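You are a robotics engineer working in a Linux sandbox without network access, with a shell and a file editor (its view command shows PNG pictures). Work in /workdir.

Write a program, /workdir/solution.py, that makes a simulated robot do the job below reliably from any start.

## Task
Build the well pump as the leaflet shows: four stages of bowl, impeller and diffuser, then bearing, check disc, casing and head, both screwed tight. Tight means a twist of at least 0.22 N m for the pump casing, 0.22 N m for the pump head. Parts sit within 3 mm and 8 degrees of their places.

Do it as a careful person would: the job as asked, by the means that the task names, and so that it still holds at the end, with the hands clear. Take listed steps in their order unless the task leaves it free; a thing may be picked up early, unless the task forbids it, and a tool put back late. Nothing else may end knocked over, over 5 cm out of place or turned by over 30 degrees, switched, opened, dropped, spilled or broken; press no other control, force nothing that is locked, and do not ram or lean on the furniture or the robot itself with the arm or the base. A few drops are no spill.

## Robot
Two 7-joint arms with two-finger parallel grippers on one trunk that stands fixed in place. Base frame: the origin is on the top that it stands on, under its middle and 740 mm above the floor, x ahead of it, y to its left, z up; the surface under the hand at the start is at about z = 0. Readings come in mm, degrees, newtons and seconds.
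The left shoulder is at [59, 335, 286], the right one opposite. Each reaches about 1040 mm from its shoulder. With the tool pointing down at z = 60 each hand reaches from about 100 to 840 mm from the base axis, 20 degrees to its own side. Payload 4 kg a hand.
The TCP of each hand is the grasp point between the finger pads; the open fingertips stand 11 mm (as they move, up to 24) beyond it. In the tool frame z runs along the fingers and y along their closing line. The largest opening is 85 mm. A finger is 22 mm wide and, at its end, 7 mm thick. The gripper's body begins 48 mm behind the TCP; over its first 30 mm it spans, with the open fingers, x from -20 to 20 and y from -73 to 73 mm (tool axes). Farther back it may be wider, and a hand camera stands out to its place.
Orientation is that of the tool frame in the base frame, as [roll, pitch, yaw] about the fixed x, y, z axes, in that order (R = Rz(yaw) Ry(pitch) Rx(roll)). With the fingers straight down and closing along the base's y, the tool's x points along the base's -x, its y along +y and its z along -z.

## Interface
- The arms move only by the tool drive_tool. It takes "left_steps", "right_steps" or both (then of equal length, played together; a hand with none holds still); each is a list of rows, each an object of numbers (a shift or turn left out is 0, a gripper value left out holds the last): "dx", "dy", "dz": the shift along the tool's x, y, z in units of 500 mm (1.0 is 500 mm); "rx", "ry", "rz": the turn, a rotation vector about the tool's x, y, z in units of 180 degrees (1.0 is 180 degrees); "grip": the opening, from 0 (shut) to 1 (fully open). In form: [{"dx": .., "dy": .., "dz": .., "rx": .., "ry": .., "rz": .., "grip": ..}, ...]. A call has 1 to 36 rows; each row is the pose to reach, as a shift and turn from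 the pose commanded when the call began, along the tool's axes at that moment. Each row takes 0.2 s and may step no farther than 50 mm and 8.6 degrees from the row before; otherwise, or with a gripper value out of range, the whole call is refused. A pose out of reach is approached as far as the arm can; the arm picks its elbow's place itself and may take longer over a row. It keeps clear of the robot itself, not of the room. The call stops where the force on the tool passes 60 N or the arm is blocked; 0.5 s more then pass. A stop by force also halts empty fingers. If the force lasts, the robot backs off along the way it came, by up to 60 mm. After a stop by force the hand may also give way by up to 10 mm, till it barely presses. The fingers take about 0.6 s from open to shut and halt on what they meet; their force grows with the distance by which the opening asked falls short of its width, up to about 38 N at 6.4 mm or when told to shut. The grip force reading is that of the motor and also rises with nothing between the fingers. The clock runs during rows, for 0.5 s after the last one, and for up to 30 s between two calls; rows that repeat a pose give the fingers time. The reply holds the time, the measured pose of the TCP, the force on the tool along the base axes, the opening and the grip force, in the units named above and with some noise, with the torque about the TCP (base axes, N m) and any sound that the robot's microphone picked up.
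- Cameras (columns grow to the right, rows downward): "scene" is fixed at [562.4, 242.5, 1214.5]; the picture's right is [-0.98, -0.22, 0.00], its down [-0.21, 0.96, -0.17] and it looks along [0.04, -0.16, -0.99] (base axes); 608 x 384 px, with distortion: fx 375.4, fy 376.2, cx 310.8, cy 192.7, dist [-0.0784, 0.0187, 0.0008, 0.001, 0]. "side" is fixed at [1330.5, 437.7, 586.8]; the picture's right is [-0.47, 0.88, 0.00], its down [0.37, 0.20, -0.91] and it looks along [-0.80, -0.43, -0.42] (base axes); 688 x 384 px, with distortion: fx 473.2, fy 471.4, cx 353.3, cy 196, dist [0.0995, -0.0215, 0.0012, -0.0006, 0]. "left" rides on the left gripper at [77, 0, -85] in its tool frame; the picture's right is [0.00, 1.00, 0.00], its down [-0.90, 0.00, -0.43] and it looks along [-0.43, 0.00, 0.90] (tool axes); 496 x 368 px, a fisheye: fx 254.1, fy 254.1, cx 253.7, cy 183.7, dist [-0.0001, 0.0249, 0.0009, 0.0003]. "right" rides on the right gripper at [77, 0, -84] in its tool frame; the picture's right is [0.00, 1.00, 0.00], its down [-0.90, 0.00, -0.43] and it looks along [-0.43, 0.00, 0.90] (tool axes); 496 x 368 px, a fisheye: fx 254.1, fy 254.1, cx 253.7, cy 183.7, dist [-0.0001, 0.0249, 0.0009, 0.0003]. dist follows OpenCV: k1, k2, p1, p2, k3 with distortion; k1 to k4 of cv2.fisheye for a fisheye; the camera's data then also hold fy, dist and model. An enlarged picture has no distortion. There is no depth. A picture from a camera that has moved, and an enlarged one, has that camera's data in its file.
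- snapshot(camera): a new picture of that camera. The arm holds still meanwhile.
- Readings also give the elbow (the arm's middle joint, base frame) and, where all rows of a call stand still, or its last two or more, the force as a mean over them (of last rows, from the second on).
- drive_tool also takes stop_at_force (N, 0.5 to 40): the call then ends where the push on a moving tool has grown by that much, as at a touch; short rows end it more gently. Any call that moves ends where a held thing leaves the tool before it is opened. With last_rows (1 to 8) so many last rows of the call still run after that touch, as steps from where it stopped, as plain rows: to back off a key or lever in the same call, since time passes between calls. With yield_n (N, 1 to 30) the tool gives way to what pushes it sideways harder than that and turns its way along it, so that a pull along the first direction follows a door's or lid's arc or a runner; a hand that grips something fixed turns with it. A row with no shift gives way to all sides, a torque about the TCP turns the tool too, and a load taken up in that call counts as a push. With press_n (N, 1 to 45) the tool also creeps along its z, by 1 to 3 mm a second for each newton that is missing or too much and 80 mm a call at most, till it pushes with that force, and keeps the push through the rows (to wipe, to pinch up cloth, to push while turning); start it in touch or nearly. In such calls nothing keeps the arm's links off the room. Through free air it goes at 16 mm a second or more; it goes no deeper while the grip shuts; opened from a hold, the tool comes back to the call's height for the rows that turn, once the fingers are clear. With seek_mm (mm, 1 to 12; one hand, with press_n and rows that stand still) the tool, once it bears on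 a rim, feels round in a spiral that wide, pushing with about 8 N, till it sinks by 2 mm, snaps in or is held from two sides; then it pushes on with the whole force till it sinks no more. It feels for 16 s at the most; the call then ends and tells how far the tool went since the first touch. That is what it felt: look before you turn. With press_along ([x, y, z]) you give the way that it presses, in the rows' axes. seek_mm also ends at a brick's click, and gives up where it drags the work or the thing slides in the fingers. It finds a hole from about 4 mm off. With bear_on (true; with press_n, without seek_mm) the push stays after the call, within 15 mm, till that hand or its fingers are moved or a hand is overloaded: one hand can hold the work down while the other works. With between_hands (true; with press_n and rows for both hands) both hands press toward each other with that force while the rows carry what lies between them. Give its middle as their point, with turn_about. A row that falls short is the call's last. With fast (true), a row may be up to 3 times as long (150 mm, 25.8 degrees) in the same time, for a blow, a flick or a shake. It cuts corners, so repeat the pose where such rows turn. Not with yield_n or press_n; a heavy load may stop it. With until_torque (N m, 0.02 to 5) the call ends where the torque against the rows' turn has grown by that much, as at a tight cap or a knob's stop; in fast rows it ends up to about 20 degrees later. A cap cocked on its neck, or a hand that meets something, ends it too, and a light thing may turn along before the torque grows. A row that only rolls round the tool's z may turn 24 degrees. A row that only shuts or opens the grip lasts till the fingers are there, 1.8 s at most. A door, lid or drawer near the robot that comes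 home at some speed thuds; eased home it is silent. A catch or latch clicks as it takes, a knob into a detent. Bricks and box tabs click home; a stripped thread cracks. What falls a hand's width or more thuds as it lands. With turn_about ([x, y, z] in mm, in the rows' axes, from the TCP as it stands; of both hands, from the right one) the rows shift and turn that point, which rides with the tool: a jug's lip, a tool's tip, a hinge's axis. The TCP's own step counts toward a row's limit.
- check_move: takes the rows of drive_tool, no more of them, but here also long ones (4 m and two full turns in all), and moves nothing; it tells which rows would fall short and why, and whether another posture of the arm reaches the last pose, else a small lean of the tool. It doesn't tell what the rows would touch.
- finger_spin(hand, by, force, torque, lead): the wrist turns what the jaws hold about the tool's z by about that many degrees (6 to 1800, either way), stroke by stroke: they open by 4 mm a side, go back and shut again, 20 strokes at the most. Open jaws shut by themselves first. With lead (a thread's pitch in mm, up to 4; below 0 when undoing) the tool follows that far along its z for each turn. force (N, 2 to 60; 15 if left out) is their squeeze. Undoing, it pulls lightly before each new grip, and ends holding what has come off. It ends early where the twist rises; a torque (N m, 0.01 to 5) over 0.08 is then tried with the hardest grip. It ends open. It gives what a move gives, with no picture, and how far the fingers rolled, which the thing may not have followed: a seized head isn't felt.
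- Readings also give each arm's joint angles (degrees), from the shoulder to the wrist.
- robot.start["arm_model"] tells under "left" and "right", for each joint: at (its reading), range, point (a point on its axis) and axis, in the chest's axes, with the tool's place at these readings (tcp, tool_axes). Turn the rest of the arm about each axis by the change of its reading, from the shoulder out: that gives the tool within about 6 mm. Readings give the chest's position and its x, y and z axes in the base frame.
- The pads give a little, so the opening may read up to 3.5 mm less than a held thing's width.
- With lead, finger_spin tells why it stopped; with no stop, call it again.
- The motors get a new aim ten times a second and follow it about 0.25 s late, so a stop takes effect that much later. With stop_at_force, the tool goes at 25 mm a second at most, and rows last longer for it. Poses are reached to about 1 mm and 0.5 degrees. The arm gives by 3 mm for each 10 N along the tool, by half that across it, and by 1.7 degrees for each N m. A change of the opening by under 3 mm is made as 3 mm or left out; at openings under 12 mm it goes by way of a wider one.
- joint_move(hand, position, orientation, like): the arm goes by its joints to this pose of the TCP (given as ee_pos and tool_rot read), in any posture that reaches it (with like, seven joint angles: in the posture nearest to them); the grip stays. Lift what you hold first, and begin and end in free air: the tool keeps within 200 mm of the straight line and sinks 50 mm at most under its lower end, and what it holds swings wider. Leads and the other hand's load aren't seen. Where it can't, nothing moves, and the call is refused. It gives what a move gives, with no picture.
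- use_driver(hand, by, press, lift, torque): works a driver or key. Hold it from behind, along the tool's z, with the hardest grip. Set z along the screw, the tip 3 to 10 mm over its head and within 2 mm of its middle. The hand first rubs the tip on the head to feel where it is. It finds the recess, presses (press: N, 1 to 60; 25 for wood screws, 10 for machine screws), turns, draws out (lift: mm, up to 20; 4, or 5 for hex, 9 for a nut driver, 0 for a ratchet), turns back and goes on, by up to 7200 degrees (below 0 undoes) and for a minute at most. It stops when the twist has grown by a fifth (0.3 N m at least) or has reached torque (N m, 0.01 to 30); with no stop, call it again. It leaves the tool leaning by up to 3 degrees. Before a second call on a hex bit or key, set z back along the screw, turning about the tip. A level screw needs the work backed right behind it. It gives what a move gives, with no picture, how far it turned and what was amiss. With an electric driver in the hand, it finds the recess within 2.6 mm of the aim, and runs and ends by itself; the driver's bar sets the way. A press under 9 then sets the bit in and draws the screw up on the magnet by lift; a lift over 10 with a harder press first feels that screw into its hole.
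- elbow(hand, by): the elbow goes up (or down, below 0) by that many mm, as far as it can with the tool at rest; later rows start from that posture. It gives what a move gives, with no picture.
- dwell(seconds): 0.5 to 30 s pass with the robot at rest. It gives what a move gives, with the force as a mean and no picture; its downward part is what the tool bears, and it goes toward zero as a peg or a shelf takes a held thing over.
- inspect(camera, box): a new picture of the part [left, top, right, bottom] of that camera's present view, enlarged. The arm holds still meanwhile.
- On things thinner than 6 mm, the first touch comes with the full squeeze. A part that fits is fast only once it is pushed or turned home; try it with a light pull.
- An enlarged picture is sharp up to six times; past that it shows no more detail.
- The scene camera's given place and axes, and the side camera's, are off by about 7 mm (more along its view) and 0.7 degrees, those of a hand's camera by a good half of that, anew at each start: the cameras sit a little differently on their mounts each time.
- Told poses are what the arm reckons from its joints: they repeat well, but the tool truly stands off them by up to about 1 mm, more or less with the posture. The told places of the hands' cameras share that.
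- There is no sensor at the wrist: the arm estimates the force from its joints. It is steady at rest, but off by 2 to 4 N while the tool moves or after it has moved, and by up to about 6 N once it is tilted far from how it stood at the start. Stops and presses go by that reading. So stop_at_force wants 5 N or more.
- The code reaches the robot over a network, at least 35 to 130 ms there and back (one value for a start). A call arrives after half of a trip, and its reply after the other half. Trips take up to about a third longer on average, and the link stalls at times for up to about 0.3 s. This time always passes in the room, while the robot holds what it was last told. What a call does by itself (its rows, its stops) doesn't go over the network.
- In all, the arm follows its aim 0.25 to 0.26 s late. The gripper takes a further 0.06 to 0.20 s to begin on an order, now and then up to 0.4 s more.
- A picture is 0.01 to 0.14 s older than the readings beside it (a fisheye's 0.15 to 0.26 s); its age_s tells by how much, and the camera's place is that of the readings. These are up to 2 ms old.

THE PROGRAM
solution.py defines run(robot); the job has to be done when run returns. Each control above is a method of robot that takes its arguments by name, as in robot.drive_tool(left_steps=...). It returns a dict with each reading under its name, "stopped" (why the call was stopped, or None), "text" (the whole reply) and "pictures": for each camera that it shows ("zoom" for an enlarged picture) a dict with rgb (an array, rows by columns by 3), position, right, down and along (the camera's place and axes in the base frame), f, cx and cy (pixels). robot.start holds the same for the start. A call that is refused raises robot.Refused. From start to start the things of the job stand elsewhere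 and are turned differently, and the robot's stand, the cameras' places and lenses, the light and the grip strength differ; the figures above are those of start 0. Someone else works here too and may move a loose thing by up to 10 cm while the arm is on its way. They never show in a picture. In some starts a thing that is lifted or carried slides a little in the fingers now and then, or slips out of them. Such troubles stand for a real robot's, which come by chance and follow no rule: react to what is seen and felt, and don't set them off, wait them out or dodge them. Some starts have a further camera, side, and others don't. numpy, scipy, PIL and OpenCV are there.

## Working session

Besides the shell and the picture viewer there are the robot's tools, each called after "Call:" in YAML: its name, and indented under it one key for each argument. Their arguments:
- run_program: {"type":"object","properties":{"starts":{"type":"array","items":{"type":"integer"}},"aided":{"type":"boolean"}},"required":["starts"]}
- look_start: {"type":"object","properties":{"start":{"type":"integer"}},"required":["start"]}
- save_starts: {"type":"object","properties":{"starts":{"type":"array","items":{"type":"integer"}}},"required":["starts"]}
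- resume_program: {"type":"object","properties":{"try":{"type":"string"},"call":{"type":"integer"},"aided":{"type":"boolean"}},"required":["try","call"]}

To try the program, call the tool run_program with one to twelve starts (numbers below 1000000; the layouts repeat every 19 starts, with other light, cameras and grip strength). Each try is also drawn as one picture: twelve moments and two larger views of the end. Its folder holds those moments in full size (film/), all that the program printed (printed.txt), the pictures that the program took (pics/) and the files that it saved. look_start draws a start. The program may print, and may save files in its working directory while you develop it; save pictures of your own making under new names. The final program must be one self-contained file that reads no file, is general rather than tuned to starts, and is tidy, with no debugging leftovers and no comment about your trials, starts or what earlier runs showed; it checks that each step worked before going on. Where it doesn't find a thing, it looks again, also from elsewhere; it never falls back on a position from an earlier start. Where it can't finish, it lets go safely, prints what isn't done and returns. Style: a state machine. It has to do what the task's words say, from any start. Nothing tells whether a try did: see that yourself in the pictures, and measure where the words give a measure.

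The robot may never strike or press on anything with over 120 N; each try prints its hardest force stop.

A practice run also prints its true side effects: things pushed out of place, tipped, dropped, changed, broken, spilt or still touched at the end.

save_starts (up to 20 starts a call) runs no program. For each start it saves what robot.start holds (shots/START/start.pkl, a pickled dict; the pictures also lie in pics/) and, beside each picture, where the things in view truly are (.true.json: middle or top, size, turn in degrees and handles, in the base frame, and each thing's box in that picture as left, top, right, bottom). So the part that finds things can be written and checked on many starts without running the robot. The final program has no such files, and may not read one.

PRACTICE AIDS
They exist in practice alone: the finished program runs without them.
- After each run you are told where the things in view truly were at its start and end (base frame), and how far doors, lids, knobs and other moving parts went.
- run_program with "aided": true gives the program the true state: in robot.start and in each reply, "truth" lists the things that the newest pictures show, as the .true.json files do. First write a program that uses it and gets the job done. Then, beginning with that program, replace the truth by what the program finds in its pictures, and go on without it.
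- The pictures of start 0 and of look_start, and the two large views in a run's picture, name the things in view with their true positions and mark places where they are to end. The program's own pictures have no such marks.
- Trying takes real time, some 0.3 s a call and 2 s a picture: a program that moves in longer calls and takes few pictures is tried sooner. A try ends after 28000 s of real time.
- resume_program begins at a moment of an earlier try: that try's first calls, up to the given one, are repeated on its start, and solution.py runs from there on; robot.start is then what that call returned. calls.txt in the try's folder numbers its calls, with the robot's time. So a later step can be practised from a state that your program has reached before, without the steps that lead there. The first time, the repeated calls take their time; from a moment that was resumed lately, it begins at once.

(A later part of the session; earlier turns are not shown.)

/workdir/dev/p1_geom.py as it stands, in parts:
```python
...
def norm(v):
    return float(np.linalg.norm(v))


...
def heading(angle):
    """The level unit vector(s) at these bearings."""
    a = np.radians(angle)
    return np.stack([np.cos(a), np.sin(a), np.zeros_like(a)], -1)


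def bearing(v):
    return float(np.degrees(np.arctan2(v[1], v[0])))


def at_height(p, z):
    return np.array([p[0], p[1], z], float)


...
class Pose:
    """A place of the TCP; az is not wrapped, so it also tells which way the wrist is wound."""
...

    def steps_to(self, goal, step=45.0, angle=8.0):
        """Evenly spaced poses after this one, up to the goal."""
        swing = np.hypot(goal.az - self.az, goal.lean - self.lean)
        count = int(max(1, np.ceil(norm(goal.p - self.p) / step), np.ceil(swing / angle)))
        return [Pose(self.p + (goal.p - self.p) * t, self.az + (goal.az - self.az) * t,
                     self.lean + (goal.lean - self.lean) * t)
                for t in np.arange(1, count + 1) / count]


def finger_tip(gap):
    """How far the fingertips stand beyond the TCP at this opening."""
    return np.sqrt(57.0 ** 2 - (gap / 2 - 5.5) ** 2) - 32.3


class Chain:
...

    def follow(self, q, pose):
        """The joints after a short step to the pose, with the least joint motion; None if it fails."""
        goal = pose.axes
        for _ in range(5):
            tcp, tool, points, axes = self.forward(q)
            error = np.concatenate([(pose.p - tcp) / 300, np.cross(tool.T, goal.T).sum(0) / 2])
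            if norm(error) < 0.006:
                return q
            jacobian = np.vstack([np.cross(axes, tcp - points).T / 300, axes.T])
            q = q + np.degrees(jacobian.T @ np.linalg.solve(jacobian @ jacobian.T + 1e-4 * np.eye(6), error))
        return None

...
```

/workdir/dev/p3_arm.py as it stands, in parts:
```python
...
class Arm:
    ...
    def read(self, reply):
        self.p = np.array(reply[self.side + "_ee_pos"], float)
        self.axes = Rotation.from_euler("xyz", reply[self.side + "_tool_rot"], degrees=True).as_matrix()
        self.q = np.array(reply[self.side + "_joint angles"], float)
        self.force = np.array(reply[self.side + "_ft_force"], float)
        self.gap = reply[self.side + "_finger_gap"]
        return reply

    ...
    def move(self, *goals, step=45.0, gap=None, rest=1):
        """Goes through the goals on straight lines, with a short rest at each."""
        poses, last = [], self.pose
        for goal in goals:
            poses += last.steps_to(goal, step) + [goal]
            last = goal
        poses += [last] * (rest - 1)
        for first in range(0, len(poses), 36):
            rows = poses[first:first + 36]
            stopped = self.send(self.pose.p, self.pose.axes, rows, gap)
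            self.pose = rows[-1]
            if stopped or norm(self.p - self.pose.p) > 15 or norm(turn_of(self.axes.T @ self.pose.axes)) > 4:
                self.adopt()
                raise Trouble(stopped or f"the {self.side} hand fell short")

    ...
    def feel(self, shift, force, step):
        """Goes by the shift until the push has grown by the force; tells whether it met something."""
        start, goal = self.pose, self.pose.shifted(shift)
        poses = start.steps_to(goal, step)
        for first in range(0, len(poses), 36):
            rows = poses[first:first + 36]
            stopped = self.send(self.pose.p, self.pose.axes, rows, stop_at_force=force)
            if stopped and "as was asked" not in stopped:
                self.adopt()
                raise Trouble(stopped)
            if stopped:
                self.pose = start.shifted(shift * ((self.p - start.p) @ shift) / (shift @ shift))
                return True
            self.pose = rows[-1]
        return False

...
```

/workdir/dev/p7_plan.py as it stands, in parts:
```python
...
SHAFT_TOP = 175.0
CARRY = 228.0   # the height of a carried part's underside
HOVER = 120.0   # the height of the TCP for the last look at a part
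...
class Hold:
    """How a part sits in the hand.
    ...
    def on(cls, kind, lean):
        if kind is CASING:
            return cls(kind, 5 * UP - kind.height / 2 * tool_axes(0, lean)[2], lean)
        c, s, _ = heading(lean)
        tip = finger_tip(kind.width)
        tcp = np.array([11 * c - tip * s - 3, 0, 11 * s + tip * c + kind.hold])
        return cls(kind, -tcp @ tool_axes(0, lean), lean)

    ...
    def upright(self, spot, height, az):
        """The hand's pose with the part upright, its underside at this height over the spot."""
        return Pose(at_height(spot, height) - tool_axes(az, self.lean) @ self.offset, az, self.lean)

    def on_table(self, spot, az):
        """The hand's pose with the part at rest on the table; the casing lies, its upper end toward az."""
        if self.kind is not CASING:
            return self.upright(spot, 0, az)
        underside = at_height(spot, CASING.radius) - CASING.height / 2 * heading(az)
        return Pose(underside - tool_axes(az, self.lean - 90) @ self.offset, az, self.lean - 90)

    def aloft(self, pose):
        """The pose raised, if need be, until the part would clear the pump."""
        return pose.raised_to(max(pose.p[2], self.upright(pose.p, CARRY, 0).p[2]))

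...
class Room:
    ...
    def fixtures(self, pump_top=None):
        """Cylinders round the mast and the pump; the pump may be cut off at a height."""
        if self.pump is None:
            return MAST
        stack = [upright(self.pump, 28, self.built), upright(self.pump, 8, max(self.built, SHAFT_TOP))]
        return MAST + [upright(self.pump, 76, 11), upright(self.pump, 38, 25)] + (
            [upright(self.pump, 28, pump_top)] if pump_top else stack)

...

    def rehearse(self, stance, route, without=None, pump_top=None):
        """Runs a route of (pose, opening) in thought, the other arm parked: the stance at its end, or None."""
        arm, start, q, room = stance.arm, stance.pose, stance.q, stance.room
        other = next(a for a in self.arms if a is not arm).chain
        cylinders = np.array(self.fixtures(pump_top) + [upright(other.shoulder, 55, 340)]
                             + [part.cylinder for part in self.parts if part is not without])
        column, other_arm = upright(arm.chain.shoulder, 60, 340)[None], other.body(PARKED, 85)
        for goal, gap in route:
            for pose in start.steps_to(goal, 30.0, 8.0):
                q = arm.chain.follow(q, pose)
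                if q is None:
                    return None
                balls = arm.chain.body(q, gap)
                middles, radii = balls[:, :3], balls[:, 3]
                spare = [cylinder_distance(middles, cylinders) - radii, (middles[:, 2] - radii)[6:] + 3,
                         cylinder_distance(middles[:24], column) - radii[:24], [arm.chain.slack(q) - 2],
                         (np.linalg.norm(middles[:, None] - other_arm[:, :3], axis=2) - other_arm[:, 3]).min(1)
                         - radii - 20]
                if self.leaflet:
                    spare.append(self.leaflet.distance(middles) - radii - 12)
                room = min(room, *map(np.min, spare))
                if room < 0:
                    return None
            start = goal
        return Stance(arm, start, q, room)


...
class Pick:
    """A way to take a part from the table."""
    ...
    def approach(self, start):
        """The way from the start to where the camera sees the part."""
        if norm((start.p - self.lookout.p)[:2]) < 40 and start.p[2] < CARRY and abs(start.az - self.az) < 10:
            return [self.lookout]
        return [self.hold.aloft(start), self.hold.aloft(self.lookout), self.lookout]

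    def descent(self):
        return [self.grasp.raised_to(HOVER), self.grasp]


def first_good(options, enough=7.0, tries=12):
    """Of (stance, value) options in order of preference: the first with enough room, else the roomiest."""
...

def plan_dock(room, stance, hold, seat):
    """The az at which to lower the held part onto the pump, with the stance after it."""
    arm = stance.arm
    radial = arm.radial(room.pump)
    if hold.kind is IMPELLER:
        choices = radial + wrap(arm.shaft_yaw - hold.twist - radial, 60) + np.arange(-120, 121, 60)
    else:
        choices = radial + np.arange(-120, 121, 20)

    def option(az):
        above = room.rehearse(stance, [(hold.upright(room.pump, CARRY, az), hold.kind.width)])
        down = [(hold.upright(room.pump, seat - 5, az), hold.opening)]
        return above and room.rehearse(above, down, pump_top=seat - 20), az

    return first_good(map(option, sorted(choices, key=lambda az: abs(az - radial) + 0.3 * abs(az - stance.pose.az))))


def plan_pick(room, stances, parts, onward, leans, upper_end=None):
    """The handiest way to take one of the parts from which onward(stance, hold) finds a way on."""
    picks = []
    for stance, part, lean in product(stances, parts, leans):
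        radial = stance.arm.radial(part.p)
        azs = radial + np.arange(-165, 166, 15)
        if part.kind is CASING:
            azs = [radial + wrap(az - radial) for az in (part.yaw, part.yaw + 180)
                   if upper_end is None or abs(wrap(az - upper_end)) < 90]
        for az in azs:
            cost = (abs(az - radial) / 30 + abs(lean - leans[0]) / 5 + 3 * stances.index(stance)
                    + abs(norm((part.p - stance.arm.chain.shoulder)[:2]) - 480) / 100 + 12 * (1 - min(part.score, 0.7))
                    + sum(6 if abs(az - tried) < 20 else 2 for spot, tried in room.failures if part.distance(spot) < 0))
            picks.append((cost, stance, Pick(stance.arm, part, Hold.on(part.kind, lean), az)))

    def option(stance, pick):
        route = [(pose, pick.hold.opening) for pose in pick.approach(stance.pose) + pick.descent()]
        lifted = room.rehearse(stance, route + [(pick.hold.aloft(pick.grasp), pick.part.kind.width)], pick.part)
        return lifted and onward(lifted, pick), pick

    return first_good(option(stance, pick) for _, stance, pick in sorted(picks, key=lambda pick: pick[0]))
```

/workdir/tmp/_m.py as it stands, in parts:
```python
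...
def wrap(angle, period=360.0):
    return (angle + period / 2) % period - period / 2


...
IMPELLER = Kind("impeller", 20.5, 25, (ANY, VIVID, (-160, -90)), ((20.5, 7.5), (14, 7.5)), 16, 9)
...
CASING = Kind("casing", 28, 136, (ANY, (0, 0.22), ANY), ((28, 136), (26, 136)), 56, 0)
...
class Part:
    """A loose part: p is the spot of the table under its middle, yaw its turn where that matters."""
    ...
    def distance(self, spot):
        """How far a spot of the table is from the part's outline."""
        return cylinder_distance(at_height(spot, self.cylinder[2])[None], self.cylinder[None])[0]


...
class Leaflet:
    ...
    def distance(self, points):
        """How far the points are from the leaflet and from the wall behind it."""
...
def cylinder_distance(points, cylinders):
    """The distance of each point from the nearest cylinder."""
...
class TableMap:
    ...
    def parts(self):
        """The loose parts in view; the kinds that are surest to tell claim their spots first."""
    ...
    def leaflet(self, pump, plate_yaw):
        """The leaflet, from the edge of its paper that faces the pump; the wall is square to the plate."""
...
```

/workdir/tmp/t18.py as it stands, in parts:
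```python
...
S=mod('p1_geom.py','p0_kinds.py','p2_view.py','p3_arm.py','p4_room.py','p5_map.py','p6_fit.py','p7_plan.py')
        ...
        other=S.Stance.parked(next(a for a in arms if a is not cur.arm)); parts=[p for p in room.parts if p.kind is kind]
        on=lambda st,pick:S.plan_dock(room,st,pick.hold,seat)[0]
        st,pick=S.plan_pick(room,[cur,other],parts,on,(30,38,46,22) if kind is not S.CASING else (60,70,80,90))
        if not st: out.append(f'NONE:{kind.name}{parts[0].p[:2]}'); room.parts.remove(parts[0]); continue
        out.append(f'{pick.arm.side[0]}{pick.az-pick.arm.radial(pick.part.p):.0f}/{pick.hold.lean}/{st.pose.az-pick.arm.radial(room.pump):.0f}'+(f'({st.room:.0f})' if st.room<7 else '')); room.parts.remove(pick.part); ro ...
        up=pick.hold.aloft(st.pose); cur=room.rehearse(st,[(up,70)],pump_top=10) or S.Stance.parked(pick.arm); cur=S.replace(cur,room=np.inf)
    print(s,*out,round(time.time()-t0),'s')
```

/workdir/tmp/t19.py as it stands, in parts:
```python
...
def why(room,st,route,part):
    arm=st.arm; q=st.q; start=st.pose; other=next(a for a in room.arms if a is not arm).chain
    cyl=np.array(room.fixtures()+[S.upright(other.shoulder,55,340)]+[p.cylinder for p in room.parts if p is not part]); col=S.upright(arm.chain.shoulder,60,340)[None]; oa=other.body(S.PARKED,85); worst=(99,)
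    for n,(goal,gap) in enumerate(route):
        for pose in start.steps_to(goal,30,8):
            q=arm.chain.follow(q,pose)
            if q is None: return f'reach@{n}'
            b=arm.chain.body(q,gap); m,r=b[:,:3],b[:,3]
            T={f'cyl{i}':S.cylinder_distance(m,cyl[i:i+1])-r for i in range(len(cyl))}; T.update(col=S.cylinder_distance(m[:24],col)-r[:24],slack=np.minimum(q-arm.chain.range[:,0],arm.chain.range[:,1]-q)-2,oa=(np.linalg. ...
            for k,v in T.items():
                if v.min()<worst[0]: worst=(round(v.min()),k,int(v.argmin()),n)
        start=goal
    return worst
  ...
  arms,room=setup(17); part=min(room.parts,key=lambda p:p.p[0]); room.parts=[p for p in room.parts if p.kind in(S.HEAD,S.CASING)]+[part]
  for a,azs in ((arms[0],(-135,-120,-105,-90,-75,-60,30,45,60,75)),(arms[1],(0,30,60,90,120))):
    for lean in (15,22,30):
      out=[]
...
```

View /workdir/tmp/a.png

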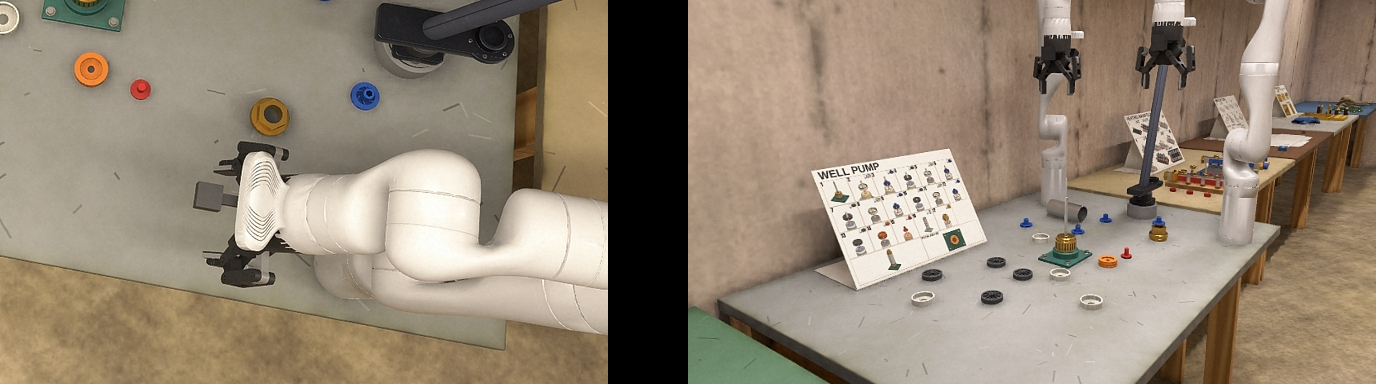

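```bash
cd /workdir; python3 - <<'E'
s=open('dev/p1_geom.py').read()
a=s.index('\n    def steps_to'); b=s.index('\n\ndef finger_tip')
s=s[:a]+s[b:]
s=s.replace('''    def follow(self, q, pose):''','''    def path(self, start, goal, step):
        """Evenly spaced poses after the start, up to the goal, on an arc round the shoulder."""
        ends = np.array([(norm((pose.p - self.shoulder)[:2]), bearing(pose.p - self.shoulder),
                          pose.p[2], pose.az, pose.lean) for pose in (start, goal)])
        out, swing, up, az, lean = ends[1] - ends[0]
        length = norm([out, np.radians(swing) * ends[:, 0].max(), up])
        count = int(max(1, np.ceil(length / step), np.ceil(np.hypot(az, lean) / 8)))
        return [Pose(at_height(self.shoulder + radius * heading(angle), z), az, lean)
                for radius, angle, z, az, lean in np.linspace(*ends, count + 1)[1:]]

    def follow(self, q, pose):''')
open('dev/p1_geom.py','w').write(s)
s=open('dev/p3_arm.py').read()
s=s.replace("last.steps_to(goal, step)","self.chain.path(last, goal, step)").replace("start.steps_to(goal, step)","self.chain.path(start, goal, step)").replace("on straight lines, with","with")
open('dev/p3_arm.py','w').write(s)
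s=open('dev/p7_plan.py').read()
s=s.replace("start.steps_to(goal, 30.0, 8.0)","arm.chain.path(start, goal, 30.0)")
open('dev/p7_plan.py','w').write(s)
E
cd tmp; sed -i 's/start.steps_to(goal,30,8)/arm.chain.path(start,goal,30)/; s/(15,22,30)/(-10,0,10,22,30)/; s/(-135,-120,-105,-90,-75,-60,30,45,60,75)/(-165,-150,-120,-75,-60,45,60,150,165)/; s/(0,30,60,90,120)/(-30,0,30,60,90,120,150)/' t19.py; python3 t19.py
```

```text
left -10 (-165, (-13, 'slack', 3, 4)) (-150, (-12, 'slack', 3, 4)) (-120, (-13, 'cyl0', 11, 4)) (-75, (-27, 'cyl1', 15, 2)) (-60, (-41, 'cyl1', 15, 4)) (45, (-19, 'cyl2', 10, 4)) (60, (-23, 'cyl2', 10, 4)) (150, (-10, 'slack', 3, 4)) (165, (-11, 'slack', 3, 4))
left 0 (-165, (-2, 'slack', 3, 4)) (-150, (-2, 'slack', 3, 4)) (-120, (-10, 'cyl0', 11, 4)) (-75, (-18, 'cyl2', 11, 4)) (-60, (-19, 'cyl1', 16, 2)) (45, (-10, 'cyl0', 10, 4)) (60, (-15, 'cyl2', 10, 4)) (150, (-1, 'slack', 3, 4)) (165, (-1, 'slack', 3, 4))
left 10 (-165, (-2, 'cyl0', 11, 4)) (-150, (-8, 'cyl0', 11, 4)) (-120, (-13, 'cyl2', 11, 4)) (-75, (-14, 'cyl2', 11, 4)) (-60, (-6, 'cyl2', 11, 4)) (45, (-12, 'slack', 2, 4)) (60, (-10, 'cyl0', 10, 4)) (150, (-32, 'cyl1', 22, 4)) (165, (-40, 'cyl1', 22, 4))
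left 22 (-165, (-13, 'cyl0', 11, 4)) (-150, (-14, 'cyl2', 11, 4)) (-120, (-25, 'cyl2', 11, 4)) (-75, (-5, 'cyl2', 11, 4)) (-60, (-20, 'slack', 6, 4)) (45, (-13, 'slack', 3, 4)) (60, (-11, 'cyl0', 10, 4)) (150, (-75, 'cyl1', 21, 2)) (165, (-78, 'cyl1', 22, 1))
left 30 (-165, (-39, 'cyl1', 26, 4)) (-150, (-25, 'cyl2', 17, 4)) (-120, (-29, 'cyl2', 11, 4)) (-75, (-15, 'slack', 6, 4)) (-60, (-24, 'slack', 6, 4)) (45, (-15, 'slack', 3, 4)) (60, (-10, 'cyl0', 10, 4)) (150, (-69, 'cyl1', 22, 1)) (165, (-73, 'cyl1', 22, 1))
right -10 (-30, (21, 'slack', 3, 0)) (0, (21, 'slack', 3, 0)) (30, (2, 'cyl1', 23, 1)) (60, (-25, 'cyl1', 23, 1)) (90, (-45, 'cyl1', 22, 1)) (120, (-52, 'cyl1', 22, 1)) (150, (-43, 'cyl1', 14, 2))
right 0 (-30, (17, 'cyl1', 22, 1)) (0, (11, 'cyl1', 22, 1)) (30, (-3, 'cyl0', 11, 4)) (60, (-10, 'cyl0', 11, 4)) (90, (-19, 'cyl2', 11, 4)) (120, (-22, 'cyl1', 16, 2)) (150, (-30, 'cyl1', 16, 1))
right 10 (-30, (-29, 'cyl1', 21, 1)) (0, (-11, 'cyl1', 21, 1)) (30, (-9, 'cyl0', 11, 4)) (60, (-16, 'cyl2', 11, 4)) (90, (-19, 'cyl2', 11, 4)) (120, (-8, 'cyl1', 16, 2)) (150, (-11, 'cyl1', 16, 4))
right 22 (-30, (-71, 'cyl1', 21, 4)) (0, (-17, 'cyl1', 26, 4)) (30, (-17, 'cyl2', 11, 4)) (60, (-26, 'cyl2', 11, 4)) (90, (-19, 'cyl2', 11, 4)) (120, (-12, 'leaf', 26, 1)) (150, (-16, 'leaf', 26, 1))
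right 30 (-30, (-62, 'cyl1', 19, 4)) (0, (-32, 'cyl2', 17, 4)) (30, (-26, 'cyl2', 11, 4)) (60, (-30, 'cyl2', 11, 4)) (90, (-16, 'leaf', 26, 1)) (120, (-19, 'leaf', 26, 1)) (150, (-22, 'leaf', 26, 1))
```

```bash
cd /workdir; python3 - <<'E'
s=open('dev/p7_plan.py').read()
a=s.index('def plan_dock')
s=s[:a]+'''def plan_dock(room, stance, hold, seat):
    """The az at which to lower the held part onto the pump, with the stance after it."""
    arm, radial = stance.arm, stance.arm.radial(room.pump)
    if hold.lean < 27 and hold.upright(room.pump, seat, 0).p[2] + PALM < SHAFT_TOP + 6:
        return None, None
    choices = radial + np.arange(-120, 121, 20)
    if hold.kind is IMPELLER:
        choices = radial + wrap(arm.shaft_yaw - hold.twist - radial, 60) + np.arange(-120, 121, 60)

    def option(az):
        above = room.rehearse(stance, [(hold.upright(room.pump, CARRY, az), hold.kind.width)])
        down = [(hold.upright(room.pump, seat - 5, az), hold.opening)]
        return above and room.rehearse(above, down, pump_top=seat - 20), az

    return first_good(map(option, sorted(choices, key=lambda az: abs(az - radial) + 0.3 * abs(az - stance.pose.az))))


def plan_pick(room, stances, parts, onward, upper_end=None):
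    """The handiest way to take one of the parts after which onward(stance, hold) finds a way on."""
    picks = []
    for stance, part in product(stances, parts):
        radial = stance.arm.radial(part.p)
        azs, leans = radial + np.arange(-165, 166, 15), (30, 38, 46, 15, 0, -10)
        if part.kind is CASING:
            leans = (60, 70, 80, 90, 105, 120)
            azs = [radial + wrap(az - radial) for az in (part.yaw, part.yaw + 180)
                   if upper_end is None or abs(wrap(az - upper_end)) < 90]
        awkward = (3 * stances.index(stance) + abs(norm((part.p - stance.arm.chain.shoulder)[:2]) - 480) / 100
                   + 20 * max(0.6 - part.score, 0))
        for az, lean in product(azs, leans):
            failures = sum(6 if abs(az - tried) < 20 else 3 for spot, tried in room.failures if part.distance(spot) < 0)
            picks.append((awkward + failures + abs(az - radial) / 30 + abs(lean - leans[0]) / 4,
                          stance, Pick(stance.arm, part, Hold.on(part.kind, lean), az)))

    def option(stance, pick):
        route = [(pose, pick.hold.opening) for pose in pick.approach(stance.pose) + pick.descent()]
        lifted = room.rehearse(stance, route + [(pick.hold.aloft(pick.grasp), pick.part.kind.width)], pick.part)
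        return lifted and onward(lifted, pick.hold)[0], pick

    return first_good(option(stance, pick) for _, stance, pick in sorted(picks, key=lambda pick: pick[0]))


def plan_put_down(room, stance, hold, seat):
    """Where and how to put the held part down so that it can be taken from there to the pump, either way up."""
    arm, kind, places = stance.arm, hold.kind, []
    for radius, angle in product((160, 240), range(0, 360, 30)):
        spot = room.pump + radius * heading(angle)
        for turned in (-90, 90, -60, 60, -120, 120) if kind is CASING else (0, -45, 45):
            part = Part(kind, spot, arm.radial(spot) + turned, 1.0)
            if room.is_free(part):
                places.append((abs(norm((spot - arm.chain.shoulder)[:2]) - 450) + norm(spot - stance.pose.p) / 4
                               + 2 * abs(abs(turned) - (90 if kind is CASING else 0)), part))

    def option(part):
        down = hold.on_table(part.p, part.yaw)
        after = room.rehearse(stance, [(hold.aloft(down), kind.width), (down, hold.opening),
                                       (hold.aloft(down), hold.opening)])
        for end in (part.yaw, part.yaw + 180) if kind is CASING else (None,):
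            again = after and plan_pick(room, [after], [part], lambda *held: plan_dock(room, *held, seat), end)[0]
            after = again and replace(after, room=again.room)
        return after, part

    return first_good((option(part) for _, part in sorted(places, key=lambda place: place[0])), tries=4)
'''
s=s.replace('''    def rehearse(self''','''    def is_free(self, part):
        """Whether there is room for the part at its spot, and for the fingers round it."""
        middle, axis, (radius, half) = np.split(part.cylinder, [3, 6])
        points = middle + np.linspace(-half, half, 5)[:, None] * axis
        others = self.fixtures() + [other.cylinder for other in self.parts]
        others += [upright(arm.chain.shoulder, 90, 340) for arm in self.arms]
        return (cylinder_distance(points, np.array(others)).min() > radius + 20
                and not (self.leaflet and self.leaflet.distance(points).min() < radius + 30))

    def rehearse(self''')
s=s.replace("CARRY = 228.0 ","PALM = 48.0     # from the TCP back to the gripper's body\nCARRY = 228.0 ")
open('dev/p7_plan.py','w').write(s)
s=open('tmp/t18.py').read()
s=s.replace("on=lambda st,pick:S.plan_dock(room,st,pick.hold,seat)[0]","on=lambda st,h:S.plan_dock(room,st,h,seat)").replace(",on,(30,38,46,22) if kind is not S.CASING else (60,70,80,90))",",on)")
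s=s.replace("        if not st: out","""        if not st:
            st2,pk=S.plan_pick(room,[cur,other],parts,lambda st,h:S.plan_put_down(room,st,h,seat)); out.append(f'(relay:{st2 and round(st2.room)}:{pk and pk.hold.lean})')
        elif kind is S.CASING:
            room.parts.remove(pick.part); up=room.rehearse(st,[(pick.hold.aloft(st.pose),56)],pump_top=10); s3,pt=S.plan_put_down(room,S.replace(up,room=99),pick.hold,seat); out.append(f'(flip:{s3 and round(s3.room)}:{pick.hold.lean})'); room.parts.append(pick.part)
        if not st: out""")
open('tmp/t18.py','w').write(s)
E
cd tmp; python3 t18.py $(seq 0 9) > o1.txt & python3 t18.py $(seq 10 18) > o2.txt; wait; cat o1.txt o2.txt | python3 -c "
import sys,re
for l in sys.stdin:
    w=l.split(); print(w[0],[f'{i}:{x}' for i,x in enumerate(w) if '(' in x or 'NONE' in x or re.search('/(15|0|-10)/',x)],w[-2])"
```

```text
0 ['15:(flip:12:80)'] 2
1 ['7:l0/15/0', '15:(flip:12:70)'] 12
2 ['10:r15/15/0', '15:(flip:11:60)'] 7
3 ['15:(flip:11:90)'] 8
4 ['15:(flip:7:80)'] 6
5 ['12:r75/15/0', '15:(flip:9:80)', '16:r6/80/100(5)', '17:(relay:None:None)', '18:NONE:head['] 14
6 ['15:(flip:12:80)'] 6
7 ['11:r75/15/37', '15:(flip:5:80)'] 14
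8 ['11:r60/15/38', '15:(flip:7:60)'] 6
9 ['12:l-30/15/0', '15:(flip:16:90)'] 10
10 ['15:(flip:13:60)'] 9
11 ['11:l0/15/-34', '15:(flip:8:70)'] 9
12 ['15:(flip:16:80)', '16:r34/80/80(6)'] 10
13 ['12:l-45/15/0', '14:l75/30/0(5)', '15:(flip:11:70)'] 10
14 ['15:(flip:8:80)'] 5
15 ['13:r0/-10/0', '15:(flip:10:60)'] 11
16 ['10:r0/46/0(6)', '15:(flip:8:60)'] 4
17 ['15:(relay:8:105)', '16:NONE:casing['] 9
18 ['15:(relay:None:None)', '16:NONE:casing['] 5
```

```bash
cd /workdir && ls dev tmp && wc -l dev/p*.py && cat dev/p1_geom.py dev/p0_kinds.py dev/p2_view.py
```

```text
dev:
base.py
d1.py
d2.py
e1.py
e10.py
e2.py
e3.py
e4.py
e5.py
e6.py
e7.py
e8.py
e9.py
p0_kinds.py
p1_geom.py
p2_view.py
p3_arm.py
p4_room.py
p5_map.py
p6_fit.py
p7_plan.py

tmp:
_m.py
a.png
b.png
ba.py
cat.py
det.pkl
lib.py
m0.png
m9.png
mL.npy
maps.py
meas.py
mk.py
mont.py
o1.txt
o2.txt
t1.py
t10.py
t11.py
t12.py
t13.py
t14.py
t15.py
t16.py
t17.py
t18.py
t19.py
t2.py
t20.py
t3.py
t4.py
t5.py
t6.py
t7.py
t8.py
t9.py
tab.py
   41 dev/p0_kinds.py
  147 dev/p1_geom.py
   53 dev/p2_view.py
  109 dev/p3_arm.py
   37 dev/p4_room.py
  142 dev/p5_map.py
  134 dev/p6_fit.py
  244 dev/p7_plan.py
  907 total
"""Builds the well pump: four stages, bearing, check disc, casing and head.

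The hands work leaning, with their cameras on the upper side.  The shaft then
passes beside the palm, so each part is carried right down to its seat, and the
camera looks straight down on what is held.  Lengths are in mm, angles in degrees.
"""
from dataclasses import dataclass, replace
from itertools import product

import cv2
import numpy as np
from scipy.ndimage import gaussian_filter1d
from scipy.optimize import least_squares
from scipy.spatial.transform import Rotation

UP = np.array([0.0, 0.0, 1.0])


# ---------------------------------------------------------------- geometry

def norm(v):
    return float(np.linalg.norm(v))


def wrap(angle, period=360.0):
    return (angle + period / 2) % period - period / 2


def heading(angle):
    """The level unit vector(s) at these bearings."""
    a = np.radians(angle)
    return np.stack([np.cos(a), np.sin(a), np.zeros_like(a)], -1)


def bearing(v):
    return float(np.degrees(np.arctan2(v[1], v[0])))


def at_height(p, z):
    return np.array([p[0], p[1], z], float)


def turn(vector):
    """The rotation matrix of a rotation vector."""
    return Rotation.from_rotvec(vector, degrees=True).as_matrix()


def turn_of(matrix):
    return Rotation.from_matrix(matrix).as_rotvec(degrees=True)


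def tool_axes(az, lean):
    """Tool axes with the fingers leaning toward bearing az and the camera on that side."""
    forward, side = heading(az), heading(az - 90.0)
    c, s = np.cos(np.radians(lean)), np.sin(np.radians(lean))
    return np.column_stack([c * forward + s * UP, side, s * forward - c * UP])


@dataclass(frozen=True)
class Pose:
    """A place of the TCP; az is not wrapped, so it also tells which way the wrist is wound."""
    p: np.ndarray
    az: float
    lean: float

    @property
    def axes(self):
        return tool_axes(self.az, self.lean)

    def shifted(self, by):
        return replace(self, p=self.p + by)

    def raised_to(self, z):
        return replace(self, p=at_height(self.p, z))


def finger_tip(gap):
    """How far the fingertips stand beyond the TCP at this opening."""
    return np.sqrt(57.0 ** 2 - (gap / 2 - 5.5) ** 2) - 32.3


class Chain:
    """The kinematics of one arm."""

    def __init__(self, start, side):
        model = start["arm_model"][side]
        chest, origin = np.array(start["chest axes"], float).T, np.array(start["chest position"], float)
        self.zero, self.range = np.array(model["at"]), np.array(model["range"])
        self.points = np.array(model["point"]) @ chest.T + origin
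        self.axes = np.array(model["axis"]) @ chest.T
        self.axes /= np.linalg.norm(self.axes, axis=1, keepdims=True)
        self.skew = np.cross(np.eye(3)[None], self.axes[:, None])
        self.skew2 = self.skew @ self.skew
        self.tcp, self.tool = chest @ model["tcp"] + origin, chest @ np.array(model["tool_axes"]).T
        self.shoulder = at_height(self.points[0], self.points[1, 2])

    def forward(self, q):
        """The TCP, the tool's axes, and a point on each joint with that joint's axis."""
        a = np.radians(q - self.zero)[:, None, None]
        turns = np.eye(3) + np.sin(a) * self.skew + (1 - np.cos(a)) * self.skew2
        r, t = np.eye(3), np.zeros(3)
        points, axes = np.empty((7, 3)), np.empty((7, 3))
        for i in range(7):
            points[i], axes[i] = r @ self.points[i] + t, r @ self.axes[i]
            r = r @ turns[i]
            t = points[i] - r @ self.points[i]
        return r @ self.tcp + t, r @ self.tool, points, axes

    def path(self, start, goal, step):
        """Evenly spaced poses after the start, up to the goal, on an arc round the shoulder."""
        ends = np.array([(norm((pose.p - self.shoulder)[:2]), bearing(pose.p - self.shoulder),
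                          pose.p[2], pose.az, pose.lean) for pose in (start, goal)])
        out, swing, up, az, lean = ends[1] - ends[0]
        length = norm([out, np.radians(swing) * ends[:, 0].max(), up])
        count = int(max(1, np.ceil(length / step), np.ceil(np.hypot(az, lean) / 8)))
        return [Pose(at_height(self.shoulder + radius * heading(angle), z), az, lean)
                for radius, angle, z, az, lean in np.linspace(*ends, count + 1)[1:]]

    def follow(self, q, pose):
        """The joints after a short step to the pose, with the least joint motion; None if it fails."""
        goal = pose.axes
        for _ in range(5):
            tcp, tool, points, axes = self.forward(q)
            error = np.concatenate([(pose.p - tcp) / 300, np.cross(tool.T, goal.T).sum(0) / 2])
            if norm(error) < 0.006:
                return q
            jacobian = np.vstack([np.cross(axes, tcp - points).T / 300, axes.T])
            q = q + np.degrees(jacobian.T @ np.linalg.solve(jacobian @ jacobian.T + 1e-4 * np.eye(6), error))
        return None

    def slack(self, q):
        """The least distance of a joint from its end; an elbow near straight counts as at its end."""
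        return min((q - self.range[:, 0]).min(), (self.range[:, 1] - q).min(), q[3] - 12.0)

    def body(self, q, gap):
        """Balls [x, y, z, radius] that cover the pads (first six), the hand, the wrist and the links."""
        tcp, tool, points, _ = self.forward(q)
        tip, y = finger_tip(gap), gap / 2
        half = [(6, y + 3.5, tip - 5, 6), (-6, y + 3.5, tip - 5, 6), (0, y + 6, tip - 22, 11),
                (0, y + 14, tip - 45, 16), (0, y / 2 + 32, -46, 17), (0, 52, -68, 22), (0, 18, -70, 23),
                (45, 22, -155, 32)]
        hand = np.array([(x, s * y, z, r) for x, y, z, r in half for s in (1, -1)]
                        + [(82, 0, -96, 22), (0, 0, -112, 42), (0, 0, -155, 46), (0, 0, -205, 46),
                           (0, 0, -255, 48), (0, 0, -309, 55)])
        hand[:, :3] = hand[:, :3] @ tool.T + tcp
        links = np.vstack([np.linspace(points[5], points[3], 6)[1:], np.linspace(points[3], self.shoulder, 7)[1:]])
        return np.vstack([hand, np.column_stack([links, [50, 50, 50, 55, 68, 55, 52, 52, 52, 55, 65]])])
# ---------------------------------------------------------------- the parts

@dataclass(frozen=True)
class Kind:
    """A kind of part.  Heights count from its underside as it goes into the pump."""
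    name: str
    radius: float
    height: float
    tone: tuple      # ranges of its lightness, chroma and hue against the table
    circles: tuple   # (radius, height) of the edges that show from above
    width: float     # between the fingers
    hold: float      # the lowest height that the fingers reach


ANY, GREY, VIVID = (-999, 999), (0, 0.13), (0.3, 9)
BOWL = Kind("bowl", 25, 14, ((0.07, 9), GREY, ANY), ((25, 14), (23, 14), (8.8, 2)), 50, 1.5)
IMPELLER = Kind("impeller", 20.5, 25, (ANY, VIVID, (-160, -90)), ((20.5, 7.5), (14, 7.5)), 16, 9)
DIFFUSER = Kind("diffuser", 25, 14, ((-1.1, -0.25), GREY, ANY), ((25, 14), (21, 14)), 50, 3.5)
BEARING = Kind("bearing", 25, 17, (ANY, VIVID, (22, 50)), ((25, 17), (16.7, 17), (5.2, 12)), 50, 1.5)
DISC = Kind("check disc", 15, 26, (ANY, VIVID, (-20, 18)), ((15, 5), (6, 26)), 12, 8)
HEAD = Kind("head", 28, 40, (ANY, (0.14, 9), (50, 150)), ((28, 22), (13.5, 40)), 56, 11)
CASING = Kind("casing", 28, 136, (ANY, (0, 0.22), ANY), ((28, 136), (26, 136)), 56, 0)


@dataclass(eq=False)
class Part:
    """A loose part: p is the spot of the table under its middle, yaw its turn where that matters."""
    kind: Kind
    p: np.ndarray
    yaw: float = 0.0
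    score: float = 0.0

    @property
    def cylinder(self):
        if self.kind is CASING:
            return np.concatenate([at_height(self.p, 28), heading(self.yaw), [28, 68]])
        return upright(self.p, self.kind.radius, self.kind.height)

    def distance(self, spot):
        """How far a spot of the table is from the part's outline."""
        return cylinder_distance(at_height(spot, self.cylinder[2])[None], self.cylinder[None])[0]
# ---------------------------------------------------------------- pictures

@dataclass(frozen=True)
class View:
    """A picture with the place, the axes (right, down, along) and the lens of its camera."""
    rgb: np.ndarray
    p: np.ndarray
    axes: np.ndarray
    focal: np.ndarray
    middle: np.ndarray
    model: str
    dist: list

    @classmethod
    def of(cls, picture):
        u, _, vt = np.linalg.svd(np.array([picture[k] for k in ("right", "down", "along")], float))
        return cls(np.asarray(picture["rgb"], np.float32), np.array(picture["position"], float), u @ vt,
                   np.array([picture["f"], picture.get("fy", picture["f"])]),
                   np.array([picture["cx"], picture["cy"]]), picture.get("model"), picture.get("dist"))

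    @property
    def size(self):
        return np.array(self.rgb.shape[1::-1])

    def corrected(self, mount):
        """The view from where the camera really sits; mount is its shift and turn in its own axes."""
        return replace(self, p=self.p + self.axes.T @ mount[:3], axes=turn(mount[3:]) @ self.axes)

    def project(self, points):
        v = (points - self.p) @ self.axes.T
        if self.model == "fisheye":
            r = np.maximum(np.hypot(v[..., 0], v[..., 1]), 1e-9)
            t = np.arctan2(r, v[..., 2])
            xy = v[..., :2] * (t / r * np.polyval([*self.dist[3::-1], 1.0], t * t))[..., None]
        else:
            xy = v[..., :2] / np.maximum(v[..., 2:], 1e-3)
            if self.model:
                k1, k2, _, _, k3 = self.dist
                xy = xy * np.polyval([k3, k2, k1, 1.0], np.minimum((xy * xy).sum(-1, keepdims=True), 2.0))
        return xy * self.focal + self.middle

    def sample(self, points):
        """The colours at a grid of points, and which of the points the picture shows."""
        pixels = self.project(points).astype(np.float32)
        shown = ((pixels >= 1) & (pixels <= self.size - 2)).all(-1)
        return cv2.remap(self.rgb, np.clip(pixels, -9, 9999), None, cv2.INTER_LINEAR), shown

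    def box_round(self, point, radius):
        """The square of the picture that holds a ball round the point."""
        half = min(max(radius / norm(point - self.p) * self.focal[0], 31), self.size[1] / 2 - 1)
        middle = np.clip(self.project(point), half, self.size - 1 - half)
        return [int(v) for v in (*(middle - half), *(middle + half))]
```

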